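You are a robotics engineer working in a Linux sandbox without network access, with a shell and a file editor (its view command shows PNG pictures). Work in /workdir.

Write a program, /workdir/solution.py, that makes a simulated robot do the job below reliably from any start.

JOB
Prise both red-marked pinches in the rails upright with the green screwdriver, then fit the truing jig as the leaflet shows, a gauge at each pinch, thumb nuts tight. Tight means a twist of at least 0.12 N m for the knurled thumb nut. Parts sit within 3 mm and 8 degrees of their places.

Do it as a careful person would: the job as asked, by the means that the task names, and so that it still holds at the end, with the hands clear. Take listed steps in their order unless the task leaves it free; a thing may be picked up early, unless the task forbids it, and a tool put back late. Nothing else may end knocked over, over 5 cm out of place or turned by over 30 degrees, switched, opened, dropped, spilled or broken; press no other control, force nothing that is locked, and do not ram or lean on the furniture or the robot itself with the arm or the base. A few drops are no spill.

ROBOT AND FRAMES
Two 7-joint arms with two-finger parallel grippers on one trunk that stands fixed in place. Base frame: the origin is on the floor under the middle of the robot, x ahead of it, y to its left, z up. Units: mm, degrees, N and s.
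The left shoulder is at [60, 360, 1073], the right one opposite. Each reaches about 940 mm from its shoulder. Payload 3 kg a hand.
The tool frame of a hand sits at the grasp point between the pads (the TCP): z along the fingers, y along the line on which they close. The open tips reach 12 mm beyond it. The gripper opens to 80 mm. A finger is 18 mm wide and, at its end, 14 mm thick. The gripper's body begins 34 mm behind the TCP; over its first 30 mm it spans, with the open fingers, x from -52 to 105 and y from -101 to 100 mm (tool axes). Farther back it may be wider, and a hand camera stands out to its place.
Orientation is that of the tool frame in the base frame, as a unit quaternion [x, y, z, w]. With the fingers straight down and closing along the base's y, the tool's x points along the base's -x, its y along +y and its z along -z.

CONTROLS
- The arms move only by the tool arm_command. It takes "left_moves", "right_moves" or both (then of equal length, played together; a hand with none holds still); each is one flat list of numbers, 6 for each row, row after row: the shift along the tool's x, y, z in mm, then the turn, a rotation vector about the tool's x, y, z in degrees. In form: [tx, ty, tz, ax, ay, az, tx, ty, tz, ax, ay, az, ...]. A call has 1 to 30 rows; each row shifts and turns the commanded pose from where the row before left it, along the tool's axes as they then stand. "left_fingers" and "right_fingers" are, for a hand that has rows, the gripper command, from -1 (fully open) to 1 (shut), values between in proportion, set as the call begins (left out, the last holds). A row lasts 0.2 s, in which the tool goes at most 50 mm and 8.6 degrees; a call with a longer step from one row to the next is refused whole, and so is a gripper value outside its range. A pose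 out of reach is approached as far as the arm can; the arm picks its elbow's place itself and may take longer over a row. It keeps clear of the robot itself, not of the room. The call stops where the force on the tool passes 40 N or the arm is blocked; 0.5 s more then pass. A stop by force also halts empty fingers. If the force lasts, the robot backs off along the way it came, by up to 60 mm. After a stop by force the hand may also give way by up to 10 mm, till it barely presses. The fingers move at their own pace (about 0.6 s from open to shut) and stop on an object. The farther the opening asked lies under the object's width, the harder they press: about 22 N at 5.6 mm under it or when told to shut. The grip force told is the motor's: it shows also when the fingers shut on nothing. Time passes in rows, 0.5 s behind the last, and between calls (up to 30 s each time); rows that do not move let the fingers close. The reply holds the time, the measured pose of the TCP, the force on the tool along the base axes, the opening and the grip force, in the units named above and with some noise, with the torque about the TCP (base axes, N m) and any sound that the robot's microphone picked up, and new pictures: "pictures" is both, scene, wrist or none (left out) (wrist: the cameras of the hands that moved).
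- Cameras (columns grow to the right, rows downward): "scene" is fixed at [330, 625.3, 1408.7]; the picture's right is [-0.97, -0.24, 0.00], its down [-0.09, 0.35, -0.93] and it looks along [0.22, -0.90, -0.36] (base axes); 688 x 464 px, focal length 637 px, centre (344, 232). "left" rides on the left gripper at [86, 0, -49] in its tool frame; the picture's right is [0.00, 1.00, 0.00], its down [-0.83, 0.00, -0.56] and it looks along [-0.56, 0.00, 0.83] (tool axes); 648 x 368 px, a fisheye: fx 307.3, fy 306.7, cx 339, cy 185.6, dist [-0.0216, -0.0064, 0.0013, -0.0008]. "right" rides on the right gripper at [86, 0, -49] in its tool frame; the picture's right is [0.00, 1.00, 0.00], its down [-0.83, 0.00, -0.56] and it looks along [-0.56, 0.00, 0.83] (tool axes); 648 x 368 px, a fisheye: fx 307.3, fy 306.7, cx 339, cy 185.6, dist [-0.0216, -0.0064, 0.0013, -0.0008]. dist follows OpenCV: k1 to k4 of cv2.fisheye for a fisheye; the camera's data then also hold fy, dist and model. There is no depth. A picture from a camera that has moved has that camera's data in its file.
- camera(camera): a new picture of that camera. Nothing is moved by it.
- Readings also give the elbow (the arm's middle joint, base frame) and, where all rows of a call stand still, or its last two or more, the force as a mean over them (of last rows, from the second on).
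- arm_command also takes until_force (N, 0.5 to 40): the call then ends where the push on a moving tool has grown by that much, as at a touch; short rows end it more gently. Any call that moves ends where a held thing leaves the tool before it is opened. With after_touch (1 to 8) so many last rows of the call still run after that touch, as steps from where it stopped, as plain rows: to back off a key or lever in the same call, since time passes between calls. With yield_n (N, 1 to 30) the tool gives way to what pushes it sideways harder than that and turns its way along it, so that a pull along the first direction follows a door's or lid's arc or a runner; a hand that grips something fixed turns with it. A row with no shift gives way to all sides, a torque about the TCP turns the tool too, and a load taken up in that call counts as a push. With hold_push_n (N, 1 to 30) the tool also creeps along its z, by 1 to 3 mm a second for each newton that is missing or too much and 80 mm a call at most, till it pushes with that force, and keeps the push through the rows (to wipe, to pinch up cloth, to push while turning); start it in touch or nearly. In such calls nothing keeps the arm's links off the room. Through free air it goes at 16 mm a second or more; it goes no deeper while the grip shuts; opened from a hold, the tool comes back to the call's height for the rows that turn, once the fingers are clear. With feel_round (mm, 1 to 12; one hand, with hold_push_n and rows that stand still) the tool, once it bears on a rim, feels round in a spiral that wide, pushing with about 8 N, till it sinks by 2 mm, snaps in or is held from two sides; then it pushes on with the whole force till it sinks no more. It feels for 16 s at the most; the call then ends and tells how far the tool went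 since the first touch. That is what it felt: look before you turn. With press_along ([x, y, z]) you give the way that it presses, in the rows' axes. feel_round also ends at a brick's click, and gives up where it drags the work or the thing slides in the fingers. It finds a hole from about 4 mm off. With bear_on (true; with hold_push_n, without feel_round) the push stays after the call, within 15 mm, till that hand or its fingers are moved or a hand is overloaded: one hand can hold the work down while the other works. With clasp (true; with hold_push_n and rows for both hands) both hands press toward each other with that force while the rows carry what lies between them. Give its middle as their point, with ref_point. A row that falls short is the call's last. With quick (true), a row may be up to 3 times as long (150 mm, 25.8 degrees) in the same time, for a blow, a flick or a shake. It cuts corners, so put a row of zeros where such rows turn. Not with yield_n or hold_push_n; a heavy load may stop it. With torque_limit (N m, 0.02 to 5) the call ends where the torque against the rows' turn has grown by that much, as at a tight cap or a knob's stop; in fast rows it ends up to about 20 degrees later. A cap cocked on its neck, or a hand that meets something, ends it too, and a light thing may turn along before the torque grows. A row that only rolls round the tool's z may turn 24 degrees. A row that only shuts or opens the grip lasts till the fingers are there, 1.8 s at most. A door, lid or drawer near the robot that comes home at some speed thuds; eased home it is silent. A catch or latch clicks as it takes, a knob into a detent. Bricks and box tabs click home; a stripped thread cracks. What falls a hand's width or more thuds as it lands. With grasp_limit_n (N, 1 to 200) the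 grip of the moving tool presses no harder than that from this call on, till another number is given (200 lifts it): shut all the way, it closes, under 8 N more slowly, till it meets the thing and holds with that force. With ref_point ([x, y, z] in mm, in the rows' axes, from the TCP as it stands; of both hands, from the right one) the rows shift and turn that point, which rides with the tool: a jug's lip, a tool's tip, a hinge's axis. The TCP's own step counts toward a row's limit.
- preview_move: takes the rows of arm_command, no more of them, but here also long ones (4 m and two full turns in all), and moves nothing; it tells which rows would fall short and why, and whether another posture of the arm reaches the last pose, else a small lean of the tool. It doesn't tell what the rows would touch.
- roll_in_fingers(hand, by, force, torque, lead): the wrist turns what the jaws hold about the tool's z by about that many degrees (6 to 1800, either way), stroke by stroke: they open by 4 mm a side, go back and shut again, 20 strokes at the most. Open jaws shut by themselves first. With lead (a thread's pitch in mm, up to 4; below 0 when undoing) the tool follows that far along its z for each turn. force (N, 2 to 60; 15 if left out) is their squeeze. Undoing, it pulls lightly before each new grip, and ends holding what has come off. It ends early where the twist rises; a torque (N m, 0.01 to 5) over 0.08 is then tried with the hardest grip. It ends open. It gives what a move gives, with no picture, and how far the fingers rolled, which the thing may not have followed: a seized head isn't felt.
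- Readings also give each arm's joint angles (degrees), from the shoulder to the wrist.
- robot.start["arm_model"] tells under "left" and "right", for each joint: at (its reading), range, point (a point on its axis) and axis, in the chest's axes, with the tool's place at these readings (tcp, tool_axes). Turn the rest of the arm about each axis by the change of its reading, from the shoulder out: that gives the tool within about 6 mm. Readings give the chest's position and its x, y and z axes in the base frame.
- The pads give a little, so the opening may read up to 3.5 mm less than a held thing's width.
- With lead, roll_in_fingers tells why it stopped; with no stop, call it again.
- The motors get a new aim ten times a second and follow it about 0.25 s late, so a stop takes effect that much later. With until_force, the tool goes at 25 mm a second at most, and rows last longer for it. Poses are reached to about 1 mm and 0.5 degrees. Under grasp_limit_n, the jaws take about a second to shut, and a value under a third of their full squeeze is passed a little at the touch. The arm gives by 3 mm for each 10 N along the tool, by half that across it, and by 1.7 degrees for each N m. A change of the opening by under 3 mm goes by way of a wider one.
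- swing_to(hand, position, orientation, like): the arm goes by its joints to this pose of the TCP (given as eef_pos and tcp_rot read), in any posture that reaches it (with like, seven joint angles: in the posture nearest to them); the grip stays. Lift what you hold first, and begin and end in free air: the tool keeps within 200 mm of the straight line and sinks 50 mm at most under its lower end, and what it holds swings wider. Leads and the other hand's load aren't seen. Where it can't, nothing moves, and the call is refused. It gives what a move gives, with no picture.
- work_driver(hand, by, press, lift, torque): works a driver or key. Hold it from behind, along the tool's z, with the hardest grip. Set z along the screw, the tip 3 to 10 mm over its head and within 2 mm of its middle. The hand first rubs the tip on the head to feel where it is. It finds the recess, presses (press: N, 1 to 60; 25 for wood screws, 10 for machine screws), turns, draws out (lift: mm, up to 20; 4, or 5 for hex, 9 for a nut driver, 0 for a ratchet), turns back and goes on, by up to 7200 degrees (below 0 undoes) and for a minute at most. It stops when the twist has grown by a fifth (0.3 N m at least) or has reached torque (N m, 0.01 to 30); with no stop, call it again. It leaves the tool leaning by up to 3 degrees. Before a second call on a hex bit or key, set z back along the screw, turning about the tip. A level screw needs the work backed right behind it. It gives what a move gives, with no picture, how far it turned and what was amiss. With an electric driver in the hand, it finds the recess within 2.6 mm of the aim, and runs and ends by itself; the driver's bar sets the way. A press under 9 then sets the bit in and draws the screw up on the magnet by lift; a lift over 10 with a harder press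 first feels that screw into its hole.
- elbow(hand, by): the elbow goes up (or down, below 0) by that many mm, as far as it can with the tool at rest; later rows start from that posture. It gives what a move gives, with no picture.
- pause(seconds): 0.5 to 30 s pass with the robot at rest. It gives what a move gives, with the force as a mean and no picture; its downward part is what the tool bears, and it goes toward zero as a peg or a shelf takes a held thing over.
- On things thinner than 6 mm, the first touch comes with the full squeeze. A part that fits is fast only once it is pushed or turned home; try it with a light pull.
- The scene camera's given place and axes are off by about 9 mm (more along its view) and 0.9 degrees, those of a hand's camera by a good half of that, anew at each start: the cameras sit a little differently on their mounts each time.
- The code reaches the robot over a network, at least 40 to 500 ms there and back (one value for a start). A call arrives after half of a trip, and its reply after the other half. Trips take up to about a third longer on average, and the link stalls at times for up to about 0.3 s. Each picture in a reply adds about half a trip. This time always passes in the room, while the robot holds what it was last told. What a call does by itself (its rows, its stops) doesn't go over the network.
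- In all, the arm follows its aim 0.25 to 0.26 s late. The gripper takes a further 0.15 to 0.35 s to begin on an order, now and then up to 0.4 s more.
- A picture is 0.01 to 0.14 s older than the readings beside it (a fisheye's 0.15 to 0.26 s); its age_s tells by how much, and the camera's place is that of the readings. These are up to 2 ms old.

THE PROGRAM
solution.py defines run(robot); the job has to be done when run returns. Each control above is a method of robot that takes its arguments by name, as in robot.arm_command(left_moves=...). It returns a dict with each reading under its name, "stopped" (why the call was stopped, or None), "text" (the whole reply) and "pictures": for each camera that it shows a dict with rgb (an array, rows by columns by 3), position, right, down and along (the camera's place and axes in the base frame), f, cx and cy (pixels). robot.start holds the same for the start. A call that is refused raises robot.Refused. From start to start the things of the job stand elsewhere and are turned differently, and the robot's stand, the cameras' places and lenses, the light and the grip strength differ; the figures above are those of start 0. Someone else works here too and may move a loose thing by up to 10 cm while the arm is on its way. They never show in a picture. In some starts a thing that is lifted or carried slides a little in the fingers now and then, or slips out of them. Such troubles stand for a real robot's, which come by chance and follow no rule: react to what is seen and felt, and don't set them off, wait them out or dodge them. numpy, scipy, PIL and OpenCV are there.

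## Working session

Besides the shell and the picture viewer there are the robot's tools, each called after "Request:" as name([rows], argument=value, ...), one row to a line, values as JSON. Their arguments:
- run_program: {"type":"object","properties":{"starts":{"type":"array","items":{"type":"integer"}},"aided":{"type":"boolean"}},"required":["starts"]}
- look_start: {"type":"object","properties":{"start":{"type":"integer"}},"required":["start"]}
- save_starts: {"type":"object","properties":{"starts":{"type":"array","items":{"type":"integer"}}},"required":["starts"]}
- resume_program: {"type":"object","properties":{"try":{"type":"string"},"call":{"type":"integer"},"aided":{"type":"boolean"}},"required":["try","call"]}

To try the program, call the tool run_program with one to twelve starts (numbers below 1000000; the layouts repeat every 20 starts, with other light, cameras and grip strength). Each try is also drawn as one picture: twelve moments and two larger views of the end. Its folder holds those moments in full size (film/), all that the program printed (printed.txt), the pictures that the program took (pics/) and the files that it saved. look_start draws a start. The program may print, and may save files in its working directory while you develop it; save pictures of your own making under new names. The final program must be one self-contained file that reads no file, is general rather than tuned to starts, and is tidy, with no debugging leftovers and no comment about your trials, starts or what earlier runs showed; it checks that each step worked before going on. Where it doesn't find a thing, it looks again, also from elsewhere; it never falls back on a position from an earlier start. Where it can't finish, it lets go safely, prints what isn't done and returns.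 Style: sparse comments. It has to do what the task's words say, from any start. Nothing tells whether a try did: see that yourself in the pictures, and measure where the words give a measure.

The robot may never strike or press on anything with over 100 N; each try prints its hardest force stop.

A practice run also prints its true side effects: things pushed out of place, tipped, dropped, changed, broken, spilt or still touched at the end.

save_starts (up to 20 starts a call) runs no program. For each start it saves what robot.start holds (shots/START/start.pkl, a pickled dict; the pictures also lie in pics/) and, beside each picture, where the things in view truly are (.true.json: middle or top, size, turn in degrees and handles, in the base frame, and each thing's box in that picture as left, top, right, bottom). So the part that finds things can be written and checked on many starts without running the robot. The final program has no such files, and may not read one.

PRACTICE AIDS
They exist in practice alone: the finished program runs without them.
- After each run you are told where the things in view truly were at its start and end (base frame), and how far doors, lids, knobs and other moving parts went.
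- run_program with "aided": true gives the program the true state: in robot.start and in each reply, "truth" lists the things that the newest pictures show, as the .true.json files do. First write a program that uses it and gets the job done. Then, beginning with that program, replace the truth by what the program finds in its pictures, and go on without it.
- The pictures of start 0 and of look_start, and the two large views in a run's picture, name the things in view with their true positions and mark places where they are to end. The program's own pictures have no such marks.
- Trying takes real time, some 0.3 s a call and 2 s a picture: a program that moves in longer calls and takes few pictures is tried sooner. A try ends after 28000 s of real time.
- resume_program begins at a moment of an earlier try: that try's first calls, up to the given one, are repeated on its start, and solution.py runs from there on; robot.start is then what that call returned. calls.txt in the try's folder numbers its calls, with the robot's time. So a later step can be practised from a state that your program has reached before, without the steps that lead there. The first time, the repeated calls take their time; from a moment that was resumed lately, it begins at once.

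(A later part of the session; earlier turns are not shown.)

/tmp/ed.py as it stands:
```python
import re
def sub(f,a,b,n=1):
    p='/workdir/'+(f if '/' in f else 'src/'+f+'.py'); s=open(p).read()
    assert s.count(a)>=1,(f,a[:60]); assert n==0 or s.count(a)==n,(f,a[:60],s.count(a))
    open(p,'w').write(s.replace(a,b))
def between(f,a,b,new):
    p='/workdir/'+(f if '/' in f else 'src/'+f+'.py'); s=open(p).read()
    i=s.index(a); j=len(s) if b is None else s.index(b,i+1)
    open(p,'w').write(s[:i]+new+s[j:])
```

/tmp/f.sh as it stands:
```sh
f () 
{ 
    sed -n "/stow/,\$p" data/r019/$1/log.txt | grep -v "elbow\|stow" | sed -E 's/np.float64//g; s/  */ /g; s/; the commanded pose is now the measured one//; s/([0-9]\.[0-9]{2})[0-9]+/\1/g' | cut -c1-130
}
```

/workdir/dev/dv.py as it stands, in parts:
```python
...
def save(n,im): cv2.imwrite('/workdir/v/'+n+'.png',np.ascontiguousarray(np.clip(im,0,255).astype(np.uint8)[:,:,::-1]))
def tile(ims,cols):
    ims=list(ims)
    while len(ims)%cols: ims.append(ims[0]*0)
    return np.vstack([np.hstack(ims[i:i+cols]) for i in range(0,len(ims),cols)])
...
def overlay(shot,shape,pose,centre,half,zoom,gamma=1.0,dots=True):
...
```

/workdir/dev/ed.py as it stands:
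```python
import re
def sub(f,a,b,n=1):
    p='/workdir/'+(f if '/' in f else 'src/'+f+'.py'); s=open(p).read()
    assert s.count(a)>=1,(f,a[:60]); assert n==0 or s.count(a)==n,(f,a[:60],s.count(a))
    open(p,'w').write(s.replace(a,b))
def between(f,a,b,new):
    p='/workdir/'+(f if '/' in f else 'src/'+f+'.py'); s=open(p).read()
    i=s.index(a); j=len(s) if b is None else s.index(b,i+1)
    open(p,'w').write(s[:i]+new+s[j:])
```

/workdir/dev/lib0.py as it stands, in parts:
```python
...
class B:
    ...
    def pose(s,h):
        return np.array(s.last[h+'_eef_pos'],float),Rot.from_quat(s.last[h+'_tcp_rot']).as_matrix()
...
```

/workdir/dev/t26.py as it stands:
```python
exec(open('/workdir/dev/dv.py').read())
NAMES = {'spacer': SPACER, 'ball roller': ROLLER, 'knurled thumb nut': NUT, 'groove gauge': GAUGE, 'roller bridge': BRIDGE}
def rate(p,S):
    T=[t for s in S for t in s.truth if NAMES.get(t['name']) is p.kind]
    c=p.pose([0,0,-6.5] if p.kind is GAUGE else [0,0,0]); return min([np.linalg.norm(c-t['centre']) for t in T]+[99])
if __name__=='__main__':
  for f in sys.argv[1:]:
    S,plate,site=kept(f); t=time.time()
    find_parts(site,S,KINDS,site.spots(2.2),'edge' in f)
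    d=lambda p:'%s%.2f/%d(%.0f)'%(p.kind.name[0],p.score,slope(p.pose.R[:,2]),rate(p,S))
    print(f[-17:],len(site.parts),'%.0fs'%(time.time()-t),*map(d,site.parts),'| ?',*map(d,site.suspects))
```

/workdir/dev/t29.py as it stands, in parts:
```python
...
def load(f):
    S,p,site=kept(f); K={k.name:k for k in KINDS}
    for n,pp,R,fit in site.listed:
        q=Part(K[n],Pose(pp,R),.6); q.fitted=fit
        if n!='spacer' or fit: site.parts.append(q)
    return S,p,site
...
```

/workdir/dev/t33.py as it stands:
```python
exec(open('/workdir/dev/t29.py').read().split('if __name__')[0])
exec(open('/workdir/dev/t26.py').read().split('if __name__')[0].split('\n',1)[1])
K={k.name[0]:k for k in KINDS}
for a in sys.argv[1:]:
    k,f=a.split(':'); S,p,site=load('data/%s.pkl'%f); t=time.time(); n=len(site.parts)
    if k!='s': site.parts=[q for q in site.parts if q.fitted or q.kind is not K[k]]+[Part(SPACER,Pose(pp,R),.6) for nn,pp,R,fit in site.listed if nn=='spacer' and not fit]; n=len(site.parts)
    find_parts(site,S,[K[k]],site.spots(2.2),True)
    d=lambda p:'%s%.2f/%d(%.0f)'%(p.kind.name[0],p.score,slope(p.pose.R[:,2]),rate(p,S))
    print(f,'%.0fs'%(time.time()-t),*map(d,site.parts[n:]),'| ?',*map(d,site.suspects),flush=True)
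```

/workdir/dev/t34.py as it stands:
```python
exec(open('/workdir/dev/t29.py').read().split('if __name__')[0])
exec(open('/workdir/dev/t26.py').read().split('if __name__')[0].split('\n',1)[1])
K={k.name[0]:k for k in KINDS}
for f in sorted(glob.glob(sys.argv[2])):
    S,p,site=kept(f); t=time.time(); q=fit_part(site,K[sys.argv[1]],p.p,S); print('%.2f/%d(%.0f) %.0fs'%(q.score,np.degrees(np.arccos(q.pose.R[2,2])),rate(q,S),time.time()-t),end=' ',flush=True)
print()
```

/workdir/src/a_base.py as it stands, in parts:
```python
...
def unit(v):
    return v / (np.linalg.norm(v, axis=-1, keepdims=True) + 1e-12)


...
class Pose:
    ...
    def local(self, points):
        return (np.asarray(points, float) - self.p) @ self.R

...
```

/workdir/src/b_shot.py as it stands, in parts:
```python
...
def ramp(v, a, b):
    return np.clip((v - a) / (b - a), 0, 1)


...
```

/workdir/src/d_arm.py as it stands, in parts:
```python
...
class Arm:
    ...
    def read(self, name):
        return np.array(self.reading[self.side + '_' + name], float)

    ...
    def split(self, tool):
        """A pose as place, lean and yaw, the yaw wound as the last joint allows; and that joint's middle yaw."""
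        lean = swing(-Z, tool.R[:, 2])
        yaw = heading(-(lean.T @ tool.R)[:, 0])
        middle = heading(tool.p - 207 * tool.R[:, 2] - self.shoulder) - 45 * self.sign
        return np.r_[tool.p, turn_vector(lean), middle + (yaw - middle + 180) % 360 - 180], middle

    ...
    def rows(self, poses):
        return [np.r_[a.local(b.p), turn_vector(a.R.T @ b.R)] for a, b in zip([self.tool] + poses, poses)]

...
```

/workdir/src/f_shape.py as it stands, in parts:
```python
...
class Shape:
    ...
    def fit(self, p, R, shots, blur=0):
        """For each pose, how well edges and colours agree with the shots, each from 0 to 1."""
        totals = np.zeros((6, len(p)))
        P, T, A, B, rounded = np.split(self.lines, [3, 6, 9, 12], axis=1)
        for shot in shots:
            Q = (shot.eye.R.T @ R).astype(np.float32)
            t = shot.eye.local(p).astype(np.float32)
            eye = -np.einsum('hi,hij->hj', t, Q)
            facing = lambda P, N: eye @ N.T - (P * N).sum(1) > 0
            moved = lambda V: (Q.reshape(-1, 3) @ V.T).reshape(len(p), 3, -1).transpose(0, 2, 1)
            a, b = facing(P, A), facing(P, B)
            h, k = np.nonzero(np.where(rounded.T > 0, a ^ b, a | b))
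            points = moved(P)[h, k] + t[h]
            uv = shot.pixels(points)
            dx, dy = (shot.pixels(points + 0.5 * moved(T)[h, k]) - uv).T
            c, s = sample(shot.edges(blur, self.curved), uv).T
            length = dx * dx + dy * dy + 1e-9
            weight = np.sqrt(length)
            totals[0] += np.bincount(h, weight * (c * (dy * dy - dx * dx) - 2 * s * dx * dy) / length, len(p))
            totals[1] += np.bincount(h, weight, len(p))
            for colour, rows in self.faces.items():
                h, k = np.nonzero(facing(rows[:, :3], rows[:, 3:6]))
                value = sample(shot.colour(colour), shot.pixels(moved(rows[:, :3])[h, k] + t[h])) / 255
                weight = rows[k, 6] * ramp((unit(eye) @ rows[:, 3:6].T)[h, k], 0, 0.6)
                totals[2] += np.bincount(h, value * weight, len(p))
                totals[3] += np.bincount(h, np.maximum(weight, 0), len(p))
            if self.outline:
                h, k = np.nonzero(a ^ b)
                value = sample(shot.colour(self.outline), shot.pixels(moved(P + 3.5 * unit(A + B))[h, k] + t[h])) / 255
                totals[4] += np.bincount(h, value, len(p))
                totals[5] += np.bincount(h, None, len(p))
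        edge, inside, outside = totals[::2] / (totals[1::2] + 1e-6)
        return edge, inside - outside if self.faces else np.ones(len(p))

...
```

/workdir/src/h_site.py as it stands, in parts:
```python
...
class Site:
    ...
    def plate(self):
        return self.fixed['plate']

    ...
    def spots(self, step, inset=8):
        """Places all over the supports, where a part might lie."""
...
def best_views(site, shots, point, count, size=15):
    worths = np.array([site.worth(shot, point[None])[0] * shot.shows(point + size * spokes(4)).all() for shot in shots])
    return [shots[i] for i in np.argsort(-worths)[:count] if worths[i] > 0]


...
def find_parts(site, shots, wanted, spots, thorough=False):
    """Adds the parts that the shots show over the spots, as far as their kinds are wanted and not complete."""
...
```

```bash
cd /workdir; cat > dev/t32.py <<'E'
exec(open('/workdir/dev/t29.py').read().split('if __name__')[0])
ims=[]
for f in ['78/search010','78/search015','78/search034']:
    S,p,site=load('data/r019/%s.pkl'%f); n=len(site.parts)
    find_parts(site,S,[SPACER],site.spots(2.2),True)
    for q in site.parts[n:]+site.suspects:
        if np.linalg.norm(q.pose.p-true)>5:
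            print(f,site.plate.local(q.pose.p),q.score)
            V=best_views(site,S,q.pose.p,3,10); ims+=[overlay(s,SPACER.shape,q.pose,q.pose.p,35,3,0.6) for s in V]+[np.zeros((210,210,3),np.uint8)]*(3-len(V))
save('a',tile(ims,6))
E
cat > dev/t35.py <<'E'
exec(open('/workdir/dev/t29.py').read().split('if __name__')[0])
_f=fit_part
def fit_part(site,kind,near,views,*a):
    q=_f(site,kind,near,views,*a)
    if np.linalg.norm((near-tr)[:2])<30: print('   at',near-tr,len(views),round(q.score,2),q.pose.p-tr,round(np.degrees(np.arccos(q.pose.R[2,2]*.9999))))
    return q
for f,k,tr in [('72/search005',ROLLER,[411,-225,977]),('77/search003',GAUGE,[482,-330.5,971]),('77/search005',GAUGE,[482,-330.5,971]),('77/search007',GAUGE,[482,-330.5,971])]:
    S,p,site=load('data/r019/%s.pkl'%f); n=len(site.parts); tr=np.array(tr); print(f)
    find_parts(site,S,[k],site.spots(2.2),True)
    fit_part(site,k,tr,best_views(site,S,tr,3,k.half[0]))
E
export OMP_NUM_THREADS=1; (python3 dev/t32.py >/tmp/o1 2>&1 & python3 dev/t35.py > /tmp/o2 2>&1; wait); cat /tmp/o1 /tmp/o2
```

```text
78/search010 [   7.61 -119.68   17.43] 0.4120204417237309
78/search010 [ -6.68 117.05   9.95] 0.31757446133981215
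78/search015 [ -5.67 120.43  13.41] 0.286372020393331
78/search034 [  30.22 -142.5     8.01] 0.25884327144274305
72/search005
   at [ 3.49 -2.39 -2.59] 3 0.12 [ 0.16 -0.18  0.59] 90
   at [0 0 0] 3 0.16 [ 0.26 -0.05  0.59] 90
77/search003
   at [-3.75  2.5   4.61] 3 0.22 [-0.33 -0.02 -1.38] 135
   at [5.04 9.27 1.73] 3 0.22 [-0.28  0.05 -1.26] 134
   at [0. 0. 0.] 3 0.22 [-0.2  -0.01 -1.22] 134
77/search005
   at [0. 0. 0.] 3 0.25 [-0.08  0.12 -0.54] 39
77/search007
   at [-2.97  4.19  4.54] 3 0.04 [-4.12  3.98  9.03] 1
   at [-6.29  1.93  4.24] 3 0.04 [-4.11  3.97  9.03] 1
   at [0. 0. 0.] 3 0.04 [-4.12  3.99  9.03] 1
```

View /workdir/v/a.png

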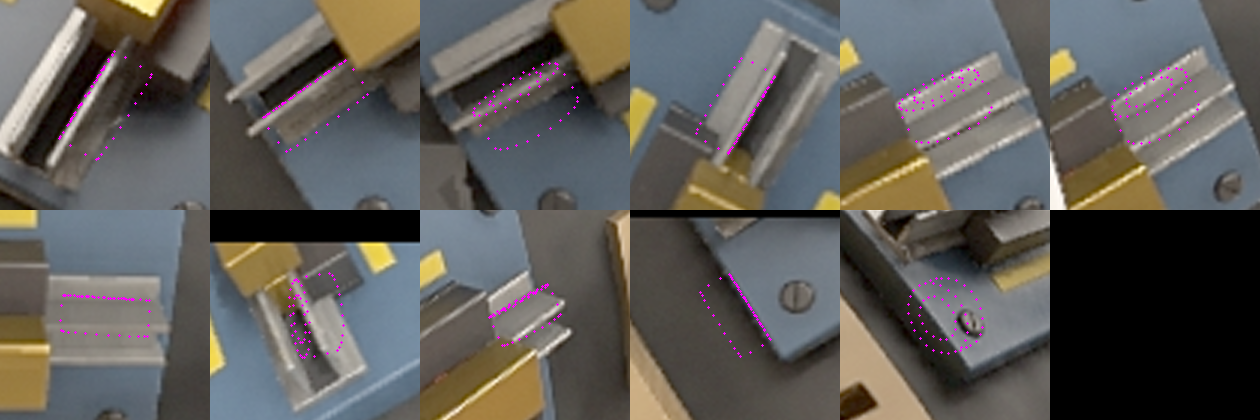

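```bash
cd /workdir; cat > /tmp/e.py <<'E'
exec(open('/workdir/dev/ed.py').read())
sub('f_shape',"""            facing = lambda P, N: eye @ N.T - (P * N).sum(1) > 0
""","""            facing = lambda P, N: (eye @ N.T - (P * N).sum(1)) / np.linalg.norm(eye, axis=1, keepdims=True)
""")
sub('f_shape',"""            h, k = np.nonzero(np.where(rounded.T > 0, a ^ b, a | b))
""","""            plain = np.where(rounded.T > 0, a * b < 0, ramp(np.maximum(a, b), 0.03, 0.4))
            h, k = np.nonzero(plain)
""")
sub('f_shape',"weight = np.sqrt(length)","weight = np.sqrt(length) * plain[h, k]")
sub('f_shape',"""                h, k = np.nonzero(facing(rows[:, :3], rows[:, 3:6]))
""","""                plain = ramp(facing(rows[:, :3], rows[:, 3:6]), 0, 0.6)
                h, k = np.nonzero(plain)
""")
sub('f_shape',"weight = rows[k, 6] * ramp((unit(eye) @ rows[:, 3:6].T)[h, k], 0, 0.6)","weight = rows[k, 6] * plain[h, k]")
sub('f_shape',"h, k = np.nonzero(a ^ b)","h, k = np.nonzero(a * b < 0)")
E
python3 /tmp/e.py; sed -i 's/np.arccos(q.pose.R\[2,2\])/np.arccos(q.pose.R[2,2]*.99999)/' dev/t34.py
cat >> dev/t35.py <<'E'
    print([(site.plate.local(q.pose.p)) for q in site.parts if q.kind is NUT],{tuple(site.plate.local(t['centre']).round())+(t['tilt'],) for s in S for t in s.truth if 'nut' in t['name']})
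E
export OMP_NUM_THREADS=1; ( (python3 dev/t33.py s:r019/78/survey001 s:r019/78/search010 s:r019/78/search015 s:r019/78/search034; python3 dev/t34.py s 'data/r019/78/forget*') >/tmp/o1 2>&1 & python3 dev/t35.py > /tmp/o2 2>&1; wait); cat /tmp/o1 /tmp/o2
```

```text
r019/78/survey001 10s s0.56/0(0) s0.53/0(0) s0.55/0(0) | ? s0.32/89(1)
r019/78/search010 10s | ? s0.17/89(99) s0.29/89(1) s0.30/89(99) s0.27/63(99) s0.13/84(99)
r019/78/search015 9s | ? s0.33/89(1) s0.22/70(99)
r019/78/search034 4s | ? s0.30/89(1)
0.03/89(99) 1s 0.02/89(99) 1s 0.03/0(57) 1s 0.03/89(78) 1s 0.06/89(99) 1s 0.05/89(99) 1s 0.11/89(95) 1s 0.05/89(99) 1s 0.04/89(99) 1s 0.03/89(99) 1s 0.04/89(99) 1s 0.05/89(99) 1s 0.14/89(8) 1s 0.03/89(99) 1s 0.04/0(48) 1s 0.36/89(1) 1s 0.04/89(36) 1s 0.06/89(99) 1s 0.06/89(99) 1s 0.07/89(13) 1s 0.05/89(99) 1s 0.03/89(62) 1s 0.16/104(20) 1s 0.04/89(99) 1s 0.05/89(66) 1s 0.08/89(22) 1s 0.11/89(77) 1s 0.21/89(99) 1s 0.04/89(95) 1s 0.04/89(99) 1s 0.05/89(99) 1s 0.07/89(99) 1s 0.05/89(74) 1s 
72/search005
   at [ 3.49 -2.39 -2.59] 3 0.15 [ 0.12 -0.15  0.59] 90
   at [0 0 0] 3 0.19 [0.33 0.02 0.59] 90
[array([ -16.92, -148.72,    5.2 ]), array([   9.74, -341.51,    0.61])] {(np.float64(10.0), np.float64(-342.0), np.float64(-0.0), 34), (np.float64(-17.0), np.float64(-149.0), np.float64(4.0), 24)}
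77/search003
   at [-3.75  2.5   4.61] 3 0.22 [-0.25 -0.28 -1.33] 134
   at [5.04 9.27 1.73] 3 0.22 [-0.24 -0.3  -1.5 ] 134
   at [0. 0. 0.] 3 0.22 [-0.22 -0.28 -1.32] 133
[array([  21.9 , -332.87,   -4.5 ]), array([  31.32, -124.59,    7.5 ])] {(np.float64(5.0), np.float64(-340.0), np.float64(-5.0), 0), (np.float64(31.0), np.float64(-125.0), np.float64(7.0), 0)}
77/search005
   at [0. 0. 0.] 3 0.09 [-1.04 -0.43 -3.97] 179
[array([  21.9 , -332.87,   -4.5 ]), array([  31.32, -124.59,    7.5 ])] {(np.float64(5.0), np.float64(-340.0), np.float64(-5.0), 0), (np.float64(31.0), np.float64(-125.0), np.float64(7.0), 0)}
77/search007
   at [-2.97  4.19  4.54] 3 0.05 [-4.13  3.96  9.03] 1
   at [-6.29  1.93  4.24] 3 0.05 [-4.11  3.93  9.03] 1
   at [0. 0. 0.] 3 0.05 [-4.13  3.94  9.03] 1
[array([  21.9 , -332.87,   -4.5 ]), array([  31.32, -124.59,    7.5 ])] {(np.float64(5.0), np.float64(-340.0), np.float64(-5.0), 0), (np.float64(31.0), np.float64(-125.0), np.float64(7.0), 0)}
```

```bash
cd /workdir; for f in data/r01[89]/*/log.txt; do grep -B1 "  roll" $f | grep -v "  roll\|twist\|^--" | awk -v f=${f:5:7} '{printf "%s %s %s; ", f,$2,$3} END {print ""}'; done; . /tmp/f.sh; echo; grep -n "!!" data/r019/66/log.txt | head -3; sed -n '/!! right.*block/,$p' data/r019/66/log.txt | head -24 | cut -c1-200; grep -B14 -m1 "!! right.*block" data/r019/66/log.txt | cut -c1-200; ls runs/019* -d; f 60 | grep -A30 -m1 "inspect thumb" | head -50
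```

```text
r018/40 bridge [-90.1; r018/40 down 8.4; 
r018/41 bridge [-98.8; r018/41 down 8.3; r018/41 down 8.3; 
r018/42 bridge [-82.9; r018/42 down 8.0; r018/42 down 7.7; 
r018/43 bridge [-35.2; 
r018/44 bridge [-76.9; 
r018/45 bridge [-71.3; r018/45 feel 8.5; r018/45 feel 8.2; 
r018/46 bridge [-62.7; r018/46 down 8.3; 
r018/47 bridge [-73.6; 
r018/48 bridge [-116.2; r018/48 feel 7.2; r018/48 down 8.2; 
r018/49 bridge [-81.3; r018/49 spacer [; 
r019/60 bridge [-90.; r019/60 down 0.6; r019/60 down 0.4; 
r019/66 bridge [-62.9; r019/66 down 8.3; 
r019/67 bridge [-73.7; r019/67 down 8.6; r019/67 down 8.2; 
r019/69 bridge [-81.; r019/69 down 8.3; r019/69 feel 8.0; 
r019/71 bridge [-87.; r019/71 down 8.0; r019/71 down 8.3; 
r019/72 bridge [-105.8; 
r019/74 bridge [-117.; 
r019/77 bridge [-58.7; 
r019/78 bridge [-51.7; 
r019/79 bridge [-80.9; 

91: 751 !! left stopped in row 10 (left hand): the force on the tool passed its limit at 40 N (the readings are from after the [463.6  -0.4 985.8]
138:1156 !! right stopped in row 4 (right hand): the arm was blocked (forearm on something outside); the commanded pose is now t [ 348.2  -95.1 1300.2]
144:1179 !! right stopped in row 5 (right hand): the arm was blocked (forearm on something outside); the commanded pose is now t [ 348.6 -112.9 1297.5]
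1156 !! right stopped in row 4 (right hand): the arm was blocked (forearm on something outside); the commanded pose is now t [ 348.2  -95.1 1300.2]
1167 elbow left [ -10.3  480.9 1368.2] [ -28.1  453.8 1374. ] None
1173 inspect bridge left [-74.4 208.5  -7.5] 0 0.69 TRUE[-0.4 -0.4 -0.3] t0
1173   grasp left 1.7 [   0.    0.    0. -134.] [0.  0.  9.5] 36.0 True
1173 elbow right [ 108.6 -518.8 1354. ] [  63.9 -498.3 1368.6] None
1173 no route right [-109.7 -379.7  328.2] [0. 0. 0. 0.] 0
1179 !! right stopped in row 5 (right hand): the arm was blocked (forearm on something outside); the commanded pose is now t [ 348.6 -112.9 1297.5]
1186   hover 0.83 [-0.2 -0.2  0. ]
1197   picked -0.9 23.5 [-1.1 -0.   8.7]
1204   load 0.44 [ 0.5 -0.   0. ] TRUE[-0.1 -0.4 -0. ] t0
1214   down 7.1 of 20.0 [1.3 0.4]
1220   feel 0.6 [ 0.1 -0.2]
1225 elbow left [ 184.4  389.4 1373.5] [ 142.8  352.4 1390.1] None
1225 no route left [-36.9  74.   95.9] [   0.    -6.5    0.  -179.7] 0
1230 elbow left [ 142.   416.3 1384.1] [  87.3  359.2 1399.4] None
1230 no route left [ -29.7 -103.4   61.6] [  20.2  -34.5    0.  -149.7] 0
1230 no route left [-77.4 -74.7  61.6] [   0.2  -40.     0.  -179.7] 0
1242   sits bridge 0.4 [-0.4 -0.   0.9] 1.7 TRUE[-0.4  0.1 -0.3] t0
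1242 elbow left [ 280.9  352.7 1313.4] [ 254.4  335.5 1335.4] None
1242 no route left [-109.7  380.3  328.2] [0. 0. 0. 0.] 0
1254 elbow right [  48.  -500.4 1367.5] [  49.4 -503.3 1368. ] None
1254 no route right [  10.4 -172.8   98.7] [ 0.2 -0.5  0.  20.2] 0
1254 elbow right [  49.  -500.6 1367.4] [  49.4 -503.3 1368. ] None
1254 no route right [  20.7 -207.7  100.4] [ 0.6 -1.6  0.  20.2] 0
1034 inspect spacer right [ -92.2 -341.7   -8. ] 0 0.47 TRUE[ 0.5 -0.2  0.2] t0
1034   grasp right 4.8 [ 0.  0.  0. 90.] [ 5.  -0.   9.5] 31.970053034957772 True
1041   hover 0.5 [0.2 0.1 0. ]
1056   picked 1.3 17.4 [ 5.1  0.  10.8]
1061   load 0.1 [1.2 0.  0. ] TRUE[ 0.1 -0.5  0.6] t0
1066   down -0.3 of 28.0 [ 0.1 -0.4]
1077   sits spacer 0.37 [ 0.2 -0.7  0.7] 0.2 TRUE[ 0.  -0.2 -0.6] t0
1097 inspect bridge left [-62.7 227.   -7.5] 0 0.7 TRUE[-0.1  0.1 -0.3] t0
1097   grasp right 9.5 [ 11.6 -16.3   0.   35.5] [18.  0.  5.] 36.0 False
1116   hover 0.79 [0.3 0.3 0. ]
1132   picked -0.2 23.6 [18.1 -0.   5. ]
1132 elbow right [  31.6 -143.3 1315.8] [  89.9 -180.9 1342.6] None
1141   set down [-74.6 208.5  -7.4] 20 0 [-0.9  0.3 -0.1]
1145 no route right [-109.7 -379.7  328.2] [0. 0. 0. 0.] 0
1156 !! right stopped in row 4 (right hand): the arm was blocked (forearm on something outside); the commanded pose is now t [ 348.2  -95.1 1300.2]
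runs/019_start60
runs/019_start66
runs/019_start67
runs/019_start69
runs/019_start71
runs/019_start72
runs/019_start74
runs/019_start77
runs/019_start78
runs/019_start79
1257 inspect thumb nut right [-120.4 -234.4 -1. ] 90 0.18 TRUE[0.5 0.5 0.3] t90
1257 no grasp 
1257 drag ('right', array([ 0., 0., 0., 90.]), array([ 0., 0., 23.]), array([ -4.2, -23.6, 0. ]))
1276 dragged [ -4.9 -23.3 -0.1] [0.7 1.5 7.1] None
1289 inspect thumb nut right [-123.6 -257.2 -1.2] 90 0.23 TRUE[-0.3 0.3 0.4] t90
1289 no grasp 
1289 drag ('right', array([ 0., 0., 0., 60.]), array([ 0., 0., 23.]), array([ -0., -24., 0.]))
1306 dragged [ 0.9 -23. 0.3] [0.5 1.9 6.6] None
1320 inspect thumb nut right [-125.1 -278.8 -0.8] 86 0.19 TRUE[0.3 0.9 0.1] t90
1320 no grasp 
1320 drag ('right', array([ 0., 0., 0., 60.]), array([ 0. , 0. , 23.5]), array([ -0., -24., 0.]))
1336 dragged [ 1.1 -23.1 -1. ] [0.9 1.1 7.6] None
1349 inspect thumb nut right [-124.4 -301.2 -1. ] 90 0.34 TRUE[-0.4 0.3 0.3] t90
1349 grasp right 13.7 [11.5 9.6 0. 39.8] [-2.5 0. 9.3] 27.97 False
1356 hover -0.02 [0. 0.8 0. ]
1364 inspect thumb nut right [-123.8 -301. -1. ] 90 0.08 TRUE[-1. 0.1 0.3] t90
1364 grasp right 24.0 [-0. -0. 0. 37.7] [-2.5 0. 13.2] 27.00 False
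1371 hover -0.17 [-0.2 2.1 0. ]
1379 pick failed 1.3 20.1
1392 inspect thumb nut right [-124.2 -300.4 -0.6] 89 0.37 TRUE[ 0.3 -0.6 -0.1] t90
1392 grasp right 16.8 [-17.8 24.1 0. 36.4] [-5. 0. 11.8] 27.96 False
1398 hover 0.21 [1.2 0.5 0. ]
1408 picked 0.8 20.3 [-5.4 -0. 12.7]
1416 set down [-98.3 5.6 0.4] 26 33 [-0.8 1.4 0.1]
1429 inspect thumb nut right [-100. 3.8 -4.5] 0 0.5 TRUE[ 0.2 0.2 -0.2] t180
1429 grasp right 1.5 [0. 0. 0. 0.] [ 0. -0. 6.7] 33.94 True
1438 hover 0.52 [0.7 0.1 0. ]
1448 picked -1.0 21.2 [0.6 0. 5.9]
1451 load 0.27 [ 1.3 -0. -0. ] TRUE[0.8 0.3 0.2] t180
1459 down 0.6 of 11.0 [-0.1 -0.6]
1459 roll [0.3 1. 0.8] None 960.0
```

```bash
cd /workdir; grep -B8 -A4 -m1 "!! left" data/r019/66/log.txt | cut -c1-170; grep -c "no route" data/r019/*/log.txt; grep -h "!!" data/r019/{60,67,69,71,72,74,77,78}/log.txt | cut -c1-170; grep -B6 -A2 "!!.*limit" data/r019/78/log.txt | cut -c1-170; python3 - <<'E'
import pickle,numpy as np
np.set_printoptions(suppress=True,precision=1,linewidth=200)
for n in (0,3,7,12):
    s=pickle.load(open(f'/workdir/shots/{n}/start.pkl','rb')); print(s['left_joint angles'],s['right_joint angles'],s['left_eef_pos'],s['right_eef_pos'])
print(np.array(s['arm_model']['right']['range']).T)
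E
```

```text
 690 elbow right [  14.5 -300.6 1390.9] [  32.9 -320.1 1397.2] None
 700 elbow left [ -39.2  337.5 1383.3] [ -22.9  362.8 1386.7] None
 709 inspect spacer left [-71.8 156.4  -8. ] 0 0.71 TRUE[ 0.1 -0.3  0.2] t0
 709   grasp left 0.7 [  0.   0.   0. -90.] [0.  0.  9.5] 31.967809372920996 True
 716   hover 0.55 [ 0.3 -0.3  0. ]
 729   picked 0.1 18.9 [-0.1  0.   9.5]
 734   load 0.12 [ 1.7 -0.  -0. ] TRUE[-1.1  0.1  0.4] t0
 745   down 26.4 of 47.0 [ 0.3 -0.4]
 751 !! left stopped in row 10 (left hand): the force on the tool passed its limit at 40 N (the readings are from after the [463.6  -0.4 985.8]
 751   feel 0.5 [ 0.9 -0.3]
 764   sits spacer 0.38 [0.6 0.  0.5] 4.7 TRUE[-0.3  0.1 -0.3] t0
 771 elbow right [-114.6 -399.1 1346.2] [-116.2 -396.4 1345.4] None
 788 inspect roller right [-94.1   5.4  -6.5] 0 0.6 TRUE[ 0.3 -0.3 -0.3] t0
data/r019/60/log.txt:0
data/r019/66/log.txt:24
data/r019/67/log.txt:0
data/r019/69/log.txt:5
data/r019/71/log.txt:4
data/r019/72/log.txt:4
data/r019/74/log.txt:3
data/r019/77/log.txt:0
data/r019/78/log.txt:0
data/r019/79/log.txt:7
 979 !! left stopped in row 10 (left hand): the held thing left the tool; the commanded pose is now the measured one [394.1 -39.7 999.7]
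 673 !! right stopped in row 3 (right hand): the held thing left the tool; the commanded pose is now the measured one [ 534.   -99.  1043.7]
 743 !! right stopped in row 1 (right hand): the held thing left the tool; the commanded pose is now the measured one [ 615.  -135.1 1017.8]
1186 !! right stopped in row 7 (right hand): the held thing left the tool; the commanded pose is now the measured one [ 433.7  -33.  1014.3]
1480 !! right stopped in row 27 (right hand): the arm was blocked (forearm on something outside); the commanded pose is now  [ 364.6 -141.2 1300.2]
 451 !! right stopped in row 7 (right hand): the held thing left the tool; the commanded pose is now the measured one [ 513.2 -245.3 1093.5]
 945 !! left stopped in row 8 (left hand): the held thing left the tool; the commanded pose is now the measured one [ 356.6   68.4 1016.9]
1559 !! right stopped in row 2 (right hand): the force on the tool passed its limit at 40 N (the readings are from after the [ 427.6  -56.3 1018.6]
1653 !! right stopped in row 1 (right hand): the force on the tool passed its limit at 57 N (the readings are from after the [ 425.   -57.3 1022.6]
1518 inspect spacer right [ 16.8 -93.9  10. ] 90 0.38 TRUE[ 6.4 93.9 -5.9] t0
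1518   no grasp 
1518   drag ('right', array([ -0., -15.,   0., 180.]), array([ 3. ,  0. , 23.7]), array([ 24. , -41.6,   0. ]))
1549 inspect spacer right [ 17.  -95.2  10. ] 90 0.39 TRUE[ 6.2 95.1 -5.9] t0
1549   no grasp 
1549   drag ('right', array([  0.,   0.,   0., 165.]), array([ 5.8, -1.6, 22. ]), array([ 27.6, -23.1,   0. ]))
1559 !! right stopped in row 2 (right hand): the force on the tool passed its limit at 40 N (the readings are from after the [ 427.6  -56.3 1018.6]
1573 inspect spacer right [ 16.9 -93.3  10. ] 90 0.39 TRUE[ 6.3 93.3 -5.9] t0
1573   no grasp 
--
1607   no grasp 
1607   drag ('right', array([ 0.,  0.,  0., 15.]), array([ 5.8,  1.6, 22. ]), array([27.6, 23.1,  0. ]))
1615 elbow right [  23.1 -292.8 1390.3] [  44.4 -309.3 1395.7] None
1645 inspect spacer right [ 16.4 -88.3   9.8] 87 0.46 TRUE[ 6.8 88.2 -5.7] t0
1645   no grasp 
1645   drag ('right', array([ -0., -15.,   0., 180.]), array([ 2.8,  0. , 24.3]), array([ 27.6, -23.1,   0. ]))
1653 !! right stopped in row 1 (right hand): the force on the tool passed its limit at 57 N (the readings are from after the [ 425.   -57.3 1022.6]
1675 elbow right [  -9.3 -338.9 1391.3] [  13.3 -363.6 1398.2] None
1681 inspect spacer right [ 15.9 -94.4  10.7] 83 0.42 TRUE[ 7.3 94.4 -6.6] t0
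[25.2, -10.0, 6.7, 97.9, 1.2, 92.0, 31.9] [5.5, -33.0, -5.2, 116.3, -2.9, 96.6, 0.8] [476.5, 90.7, 1287.3] [417.8, -375.3, 1301.4]
[16.4, -2.8, 6.7, 94.5, 0.3, 88.2, 23.0] [1.7, -10.5, 2.2, 97.8, 0.4, 92.8, 3.9] [557.7, 146.1, 1255.9] [549.5, -324.4, 1292.6]
[19.7, 4.2, 7.2, 80.0, -0.5, 95.8, 26.8] [0.7, -6.0, 1.9, 89.1, 0.2, 96.9, 2.7] [567.6, 107.0, 1296.1] [567.4, -335.2, 1316.9]
[32.4, 0.0, 5.9, 83.0, 0.0, 97.0, 38.3] [5.3, -36.2, -3.1, 116.7, -1.8, 99.5, 2.5] [484.7, 24.1, 1310.9] [393.6, -358.4, 1314.5]
[[-164.  -99. -164.    6. -164.  -33. -209.]
 [ 164.   99.  164.  174.  164.  179.  119.]]
```

```bash
cd /workdir; grep -B8 -A6 "!! right.*block" data/r019/74/log.txt | cut -c1-150; grep -h -B1 -A2 "no route" data/r019/{69,71,72}/log.txt | cut -c1-130
```

```text
1424   picked 0.1 39.7 [-1.   0.   6.4]
1429   set down [-97.2   5.5  -1. ] 26 64 [ 0.3  1.1 -0.5]
1444 inspect gauge right [-92.8   5.6  -4. ] 90 0.26 TRUE[ 0.2 -0.4  0.1] t90
1444   grasp right 15.8 [0.  0.  0.  0.9] [0.  0.  6.2] 52.0 False
1453   hover 0.39 [ 0.7 -0.7  0. ]
1462   picked 0.1 39.9 [-0.7  0.   6. ]
1468   set down [-97.5  30.7  -1.5] 26 64 [-0.1  2.4 -0.9]
1472 no route right [-160.  -379.9  328. ] [0. 0. 0. 0.] 0
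1480 !! right stopped in row 27 (right hand): the arm was blocked (forearm on something outside); the commanded pose is now  [ 364.6 -141.2 1300.2]
1480 end: real 1868 s, cpu 186 s, 165 pictures
 179 elbow right [ -77.3 -393.9 1367.2] [ -59.5 -419.3 1372.1] None
 179 no route right [ 99.8 -21.9 215.2] [ 31.   17.6   0.  119.6] 0.69
 179 no route right [ 64.2 -58.1 221. ] [ 19.7  33.6   0.  149.6] 0.92
 188 driver 3 [0.53] [-0.3 -0.7  1.6] [ 0.1 -0.3 -3.1] 
 195 floor [ 1.6 58.4  4.3] True
--
 295 pinch -1 3.6 98 [ -0.4 -84.5 152.1] {'far ': -0.8, 'near': -0.2}
 309 no route right [101.1 -23.8 215.9] [ 30.9  17.8   0.  120. ] 0.71
 309 no route right [ 65.7 -60.2 221.6] [ 19.5  33.8   0.  150. ] 0.93
 316 driver 3 [0.52] [-0.7  0.2  2.2] [-0.3  0.4  2.8] 
 328 stow 0 0 -12.0 [ 0.4 -0.5 88. ]
--
 416   picked -1.0 40.0 [0.1 0.  5. ]
 416 no route right [-97.8  -8.4  37.9] [ 7.1 -7.1  0.  45. ] 0
 429   set down [-97.4  -8.2   9.4] 10 0 [-0.2 -0.3  1.4]
 441 inspect gauge right [-97.4  -7.8   8. ] 0 0.55 TRUE[ 0.4 -0.5 -0.6] t0
--
 193 elbow right [-109.4 -406.7 1348.5] [ -91.5 -434.1 1351.9] None
 193 no route right [ 98.2 -25.2 217. ] [ 30.9  18.1   0.  120.4] 0.61
 193 no route right [ 63.1 -61.8 222.5] [ 19.3  33.9   0.  150.4] 0.84
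 203 driver 3 [0.54] [ 0.6 -0.  -1. ] [-0.1  1.4  1. ] 
 210 floor [ 0.6 57.5  1.9] True
--
 308 pinch -1 3.3 89 [ -5.8 -85.3 156.6] {'far ': -0.5}
 323 no route right [101.7 -22.8 216.7] [ 30.9  17.7   0.  119.8] 0.62
 323 no route right [ 66.2 -59.1 222.5] [ 19.6  33.7   0.  149.8] 0.86
 332 driver 3 [0.49] [1.6 0.5 2.6] [ 0.3 -0.4 -5. ] 
 343 stow 0 0 -12.4 [-0.4  0.2 87.6]
--
 206 elbow right [ -82.6 -389.7 1365.1] [ -64.3 -413.  1370.9] None
 206 no route right [ 98.6 -22.6 216.3] [ 30.9  17.7   0.  119.8] 0.69
 206 elbow right [ -63.9 -412.6 1370.3] [ -64.3 -413.  1370.9] None
 206 no route right [ 63.  -58.9 222.1] [ 19.6  33.7   0.  149.8] 0.92
 206 elbow right [ -63.9 -412.6 1370.3] [ -64.3 -413.  1370.9] None
 218 driver 3 [0.51] [ 0.8  1.5 -0.9] [ 0.6  0.3 -2. ] 
--
 331 pinch -1 3.5 105 [ -2.8 -82.7 143.1] {'far ': -0.7}
 347 no route right [100.9 -22.7 217.1] [ 30.9  17.7   0.  119.8] 0.71
 347 no route right [ 65.4 -58.9 222.9] [ 19.6  33.7   0.  149.8] 0.93
 355 driver 3 [0.53] [ 1.1 -1.1  1.5] [-0.4 -0.4  2.2] 
 363 stow 0 0 0.4 [ -0.1   0.1 100.4]
```

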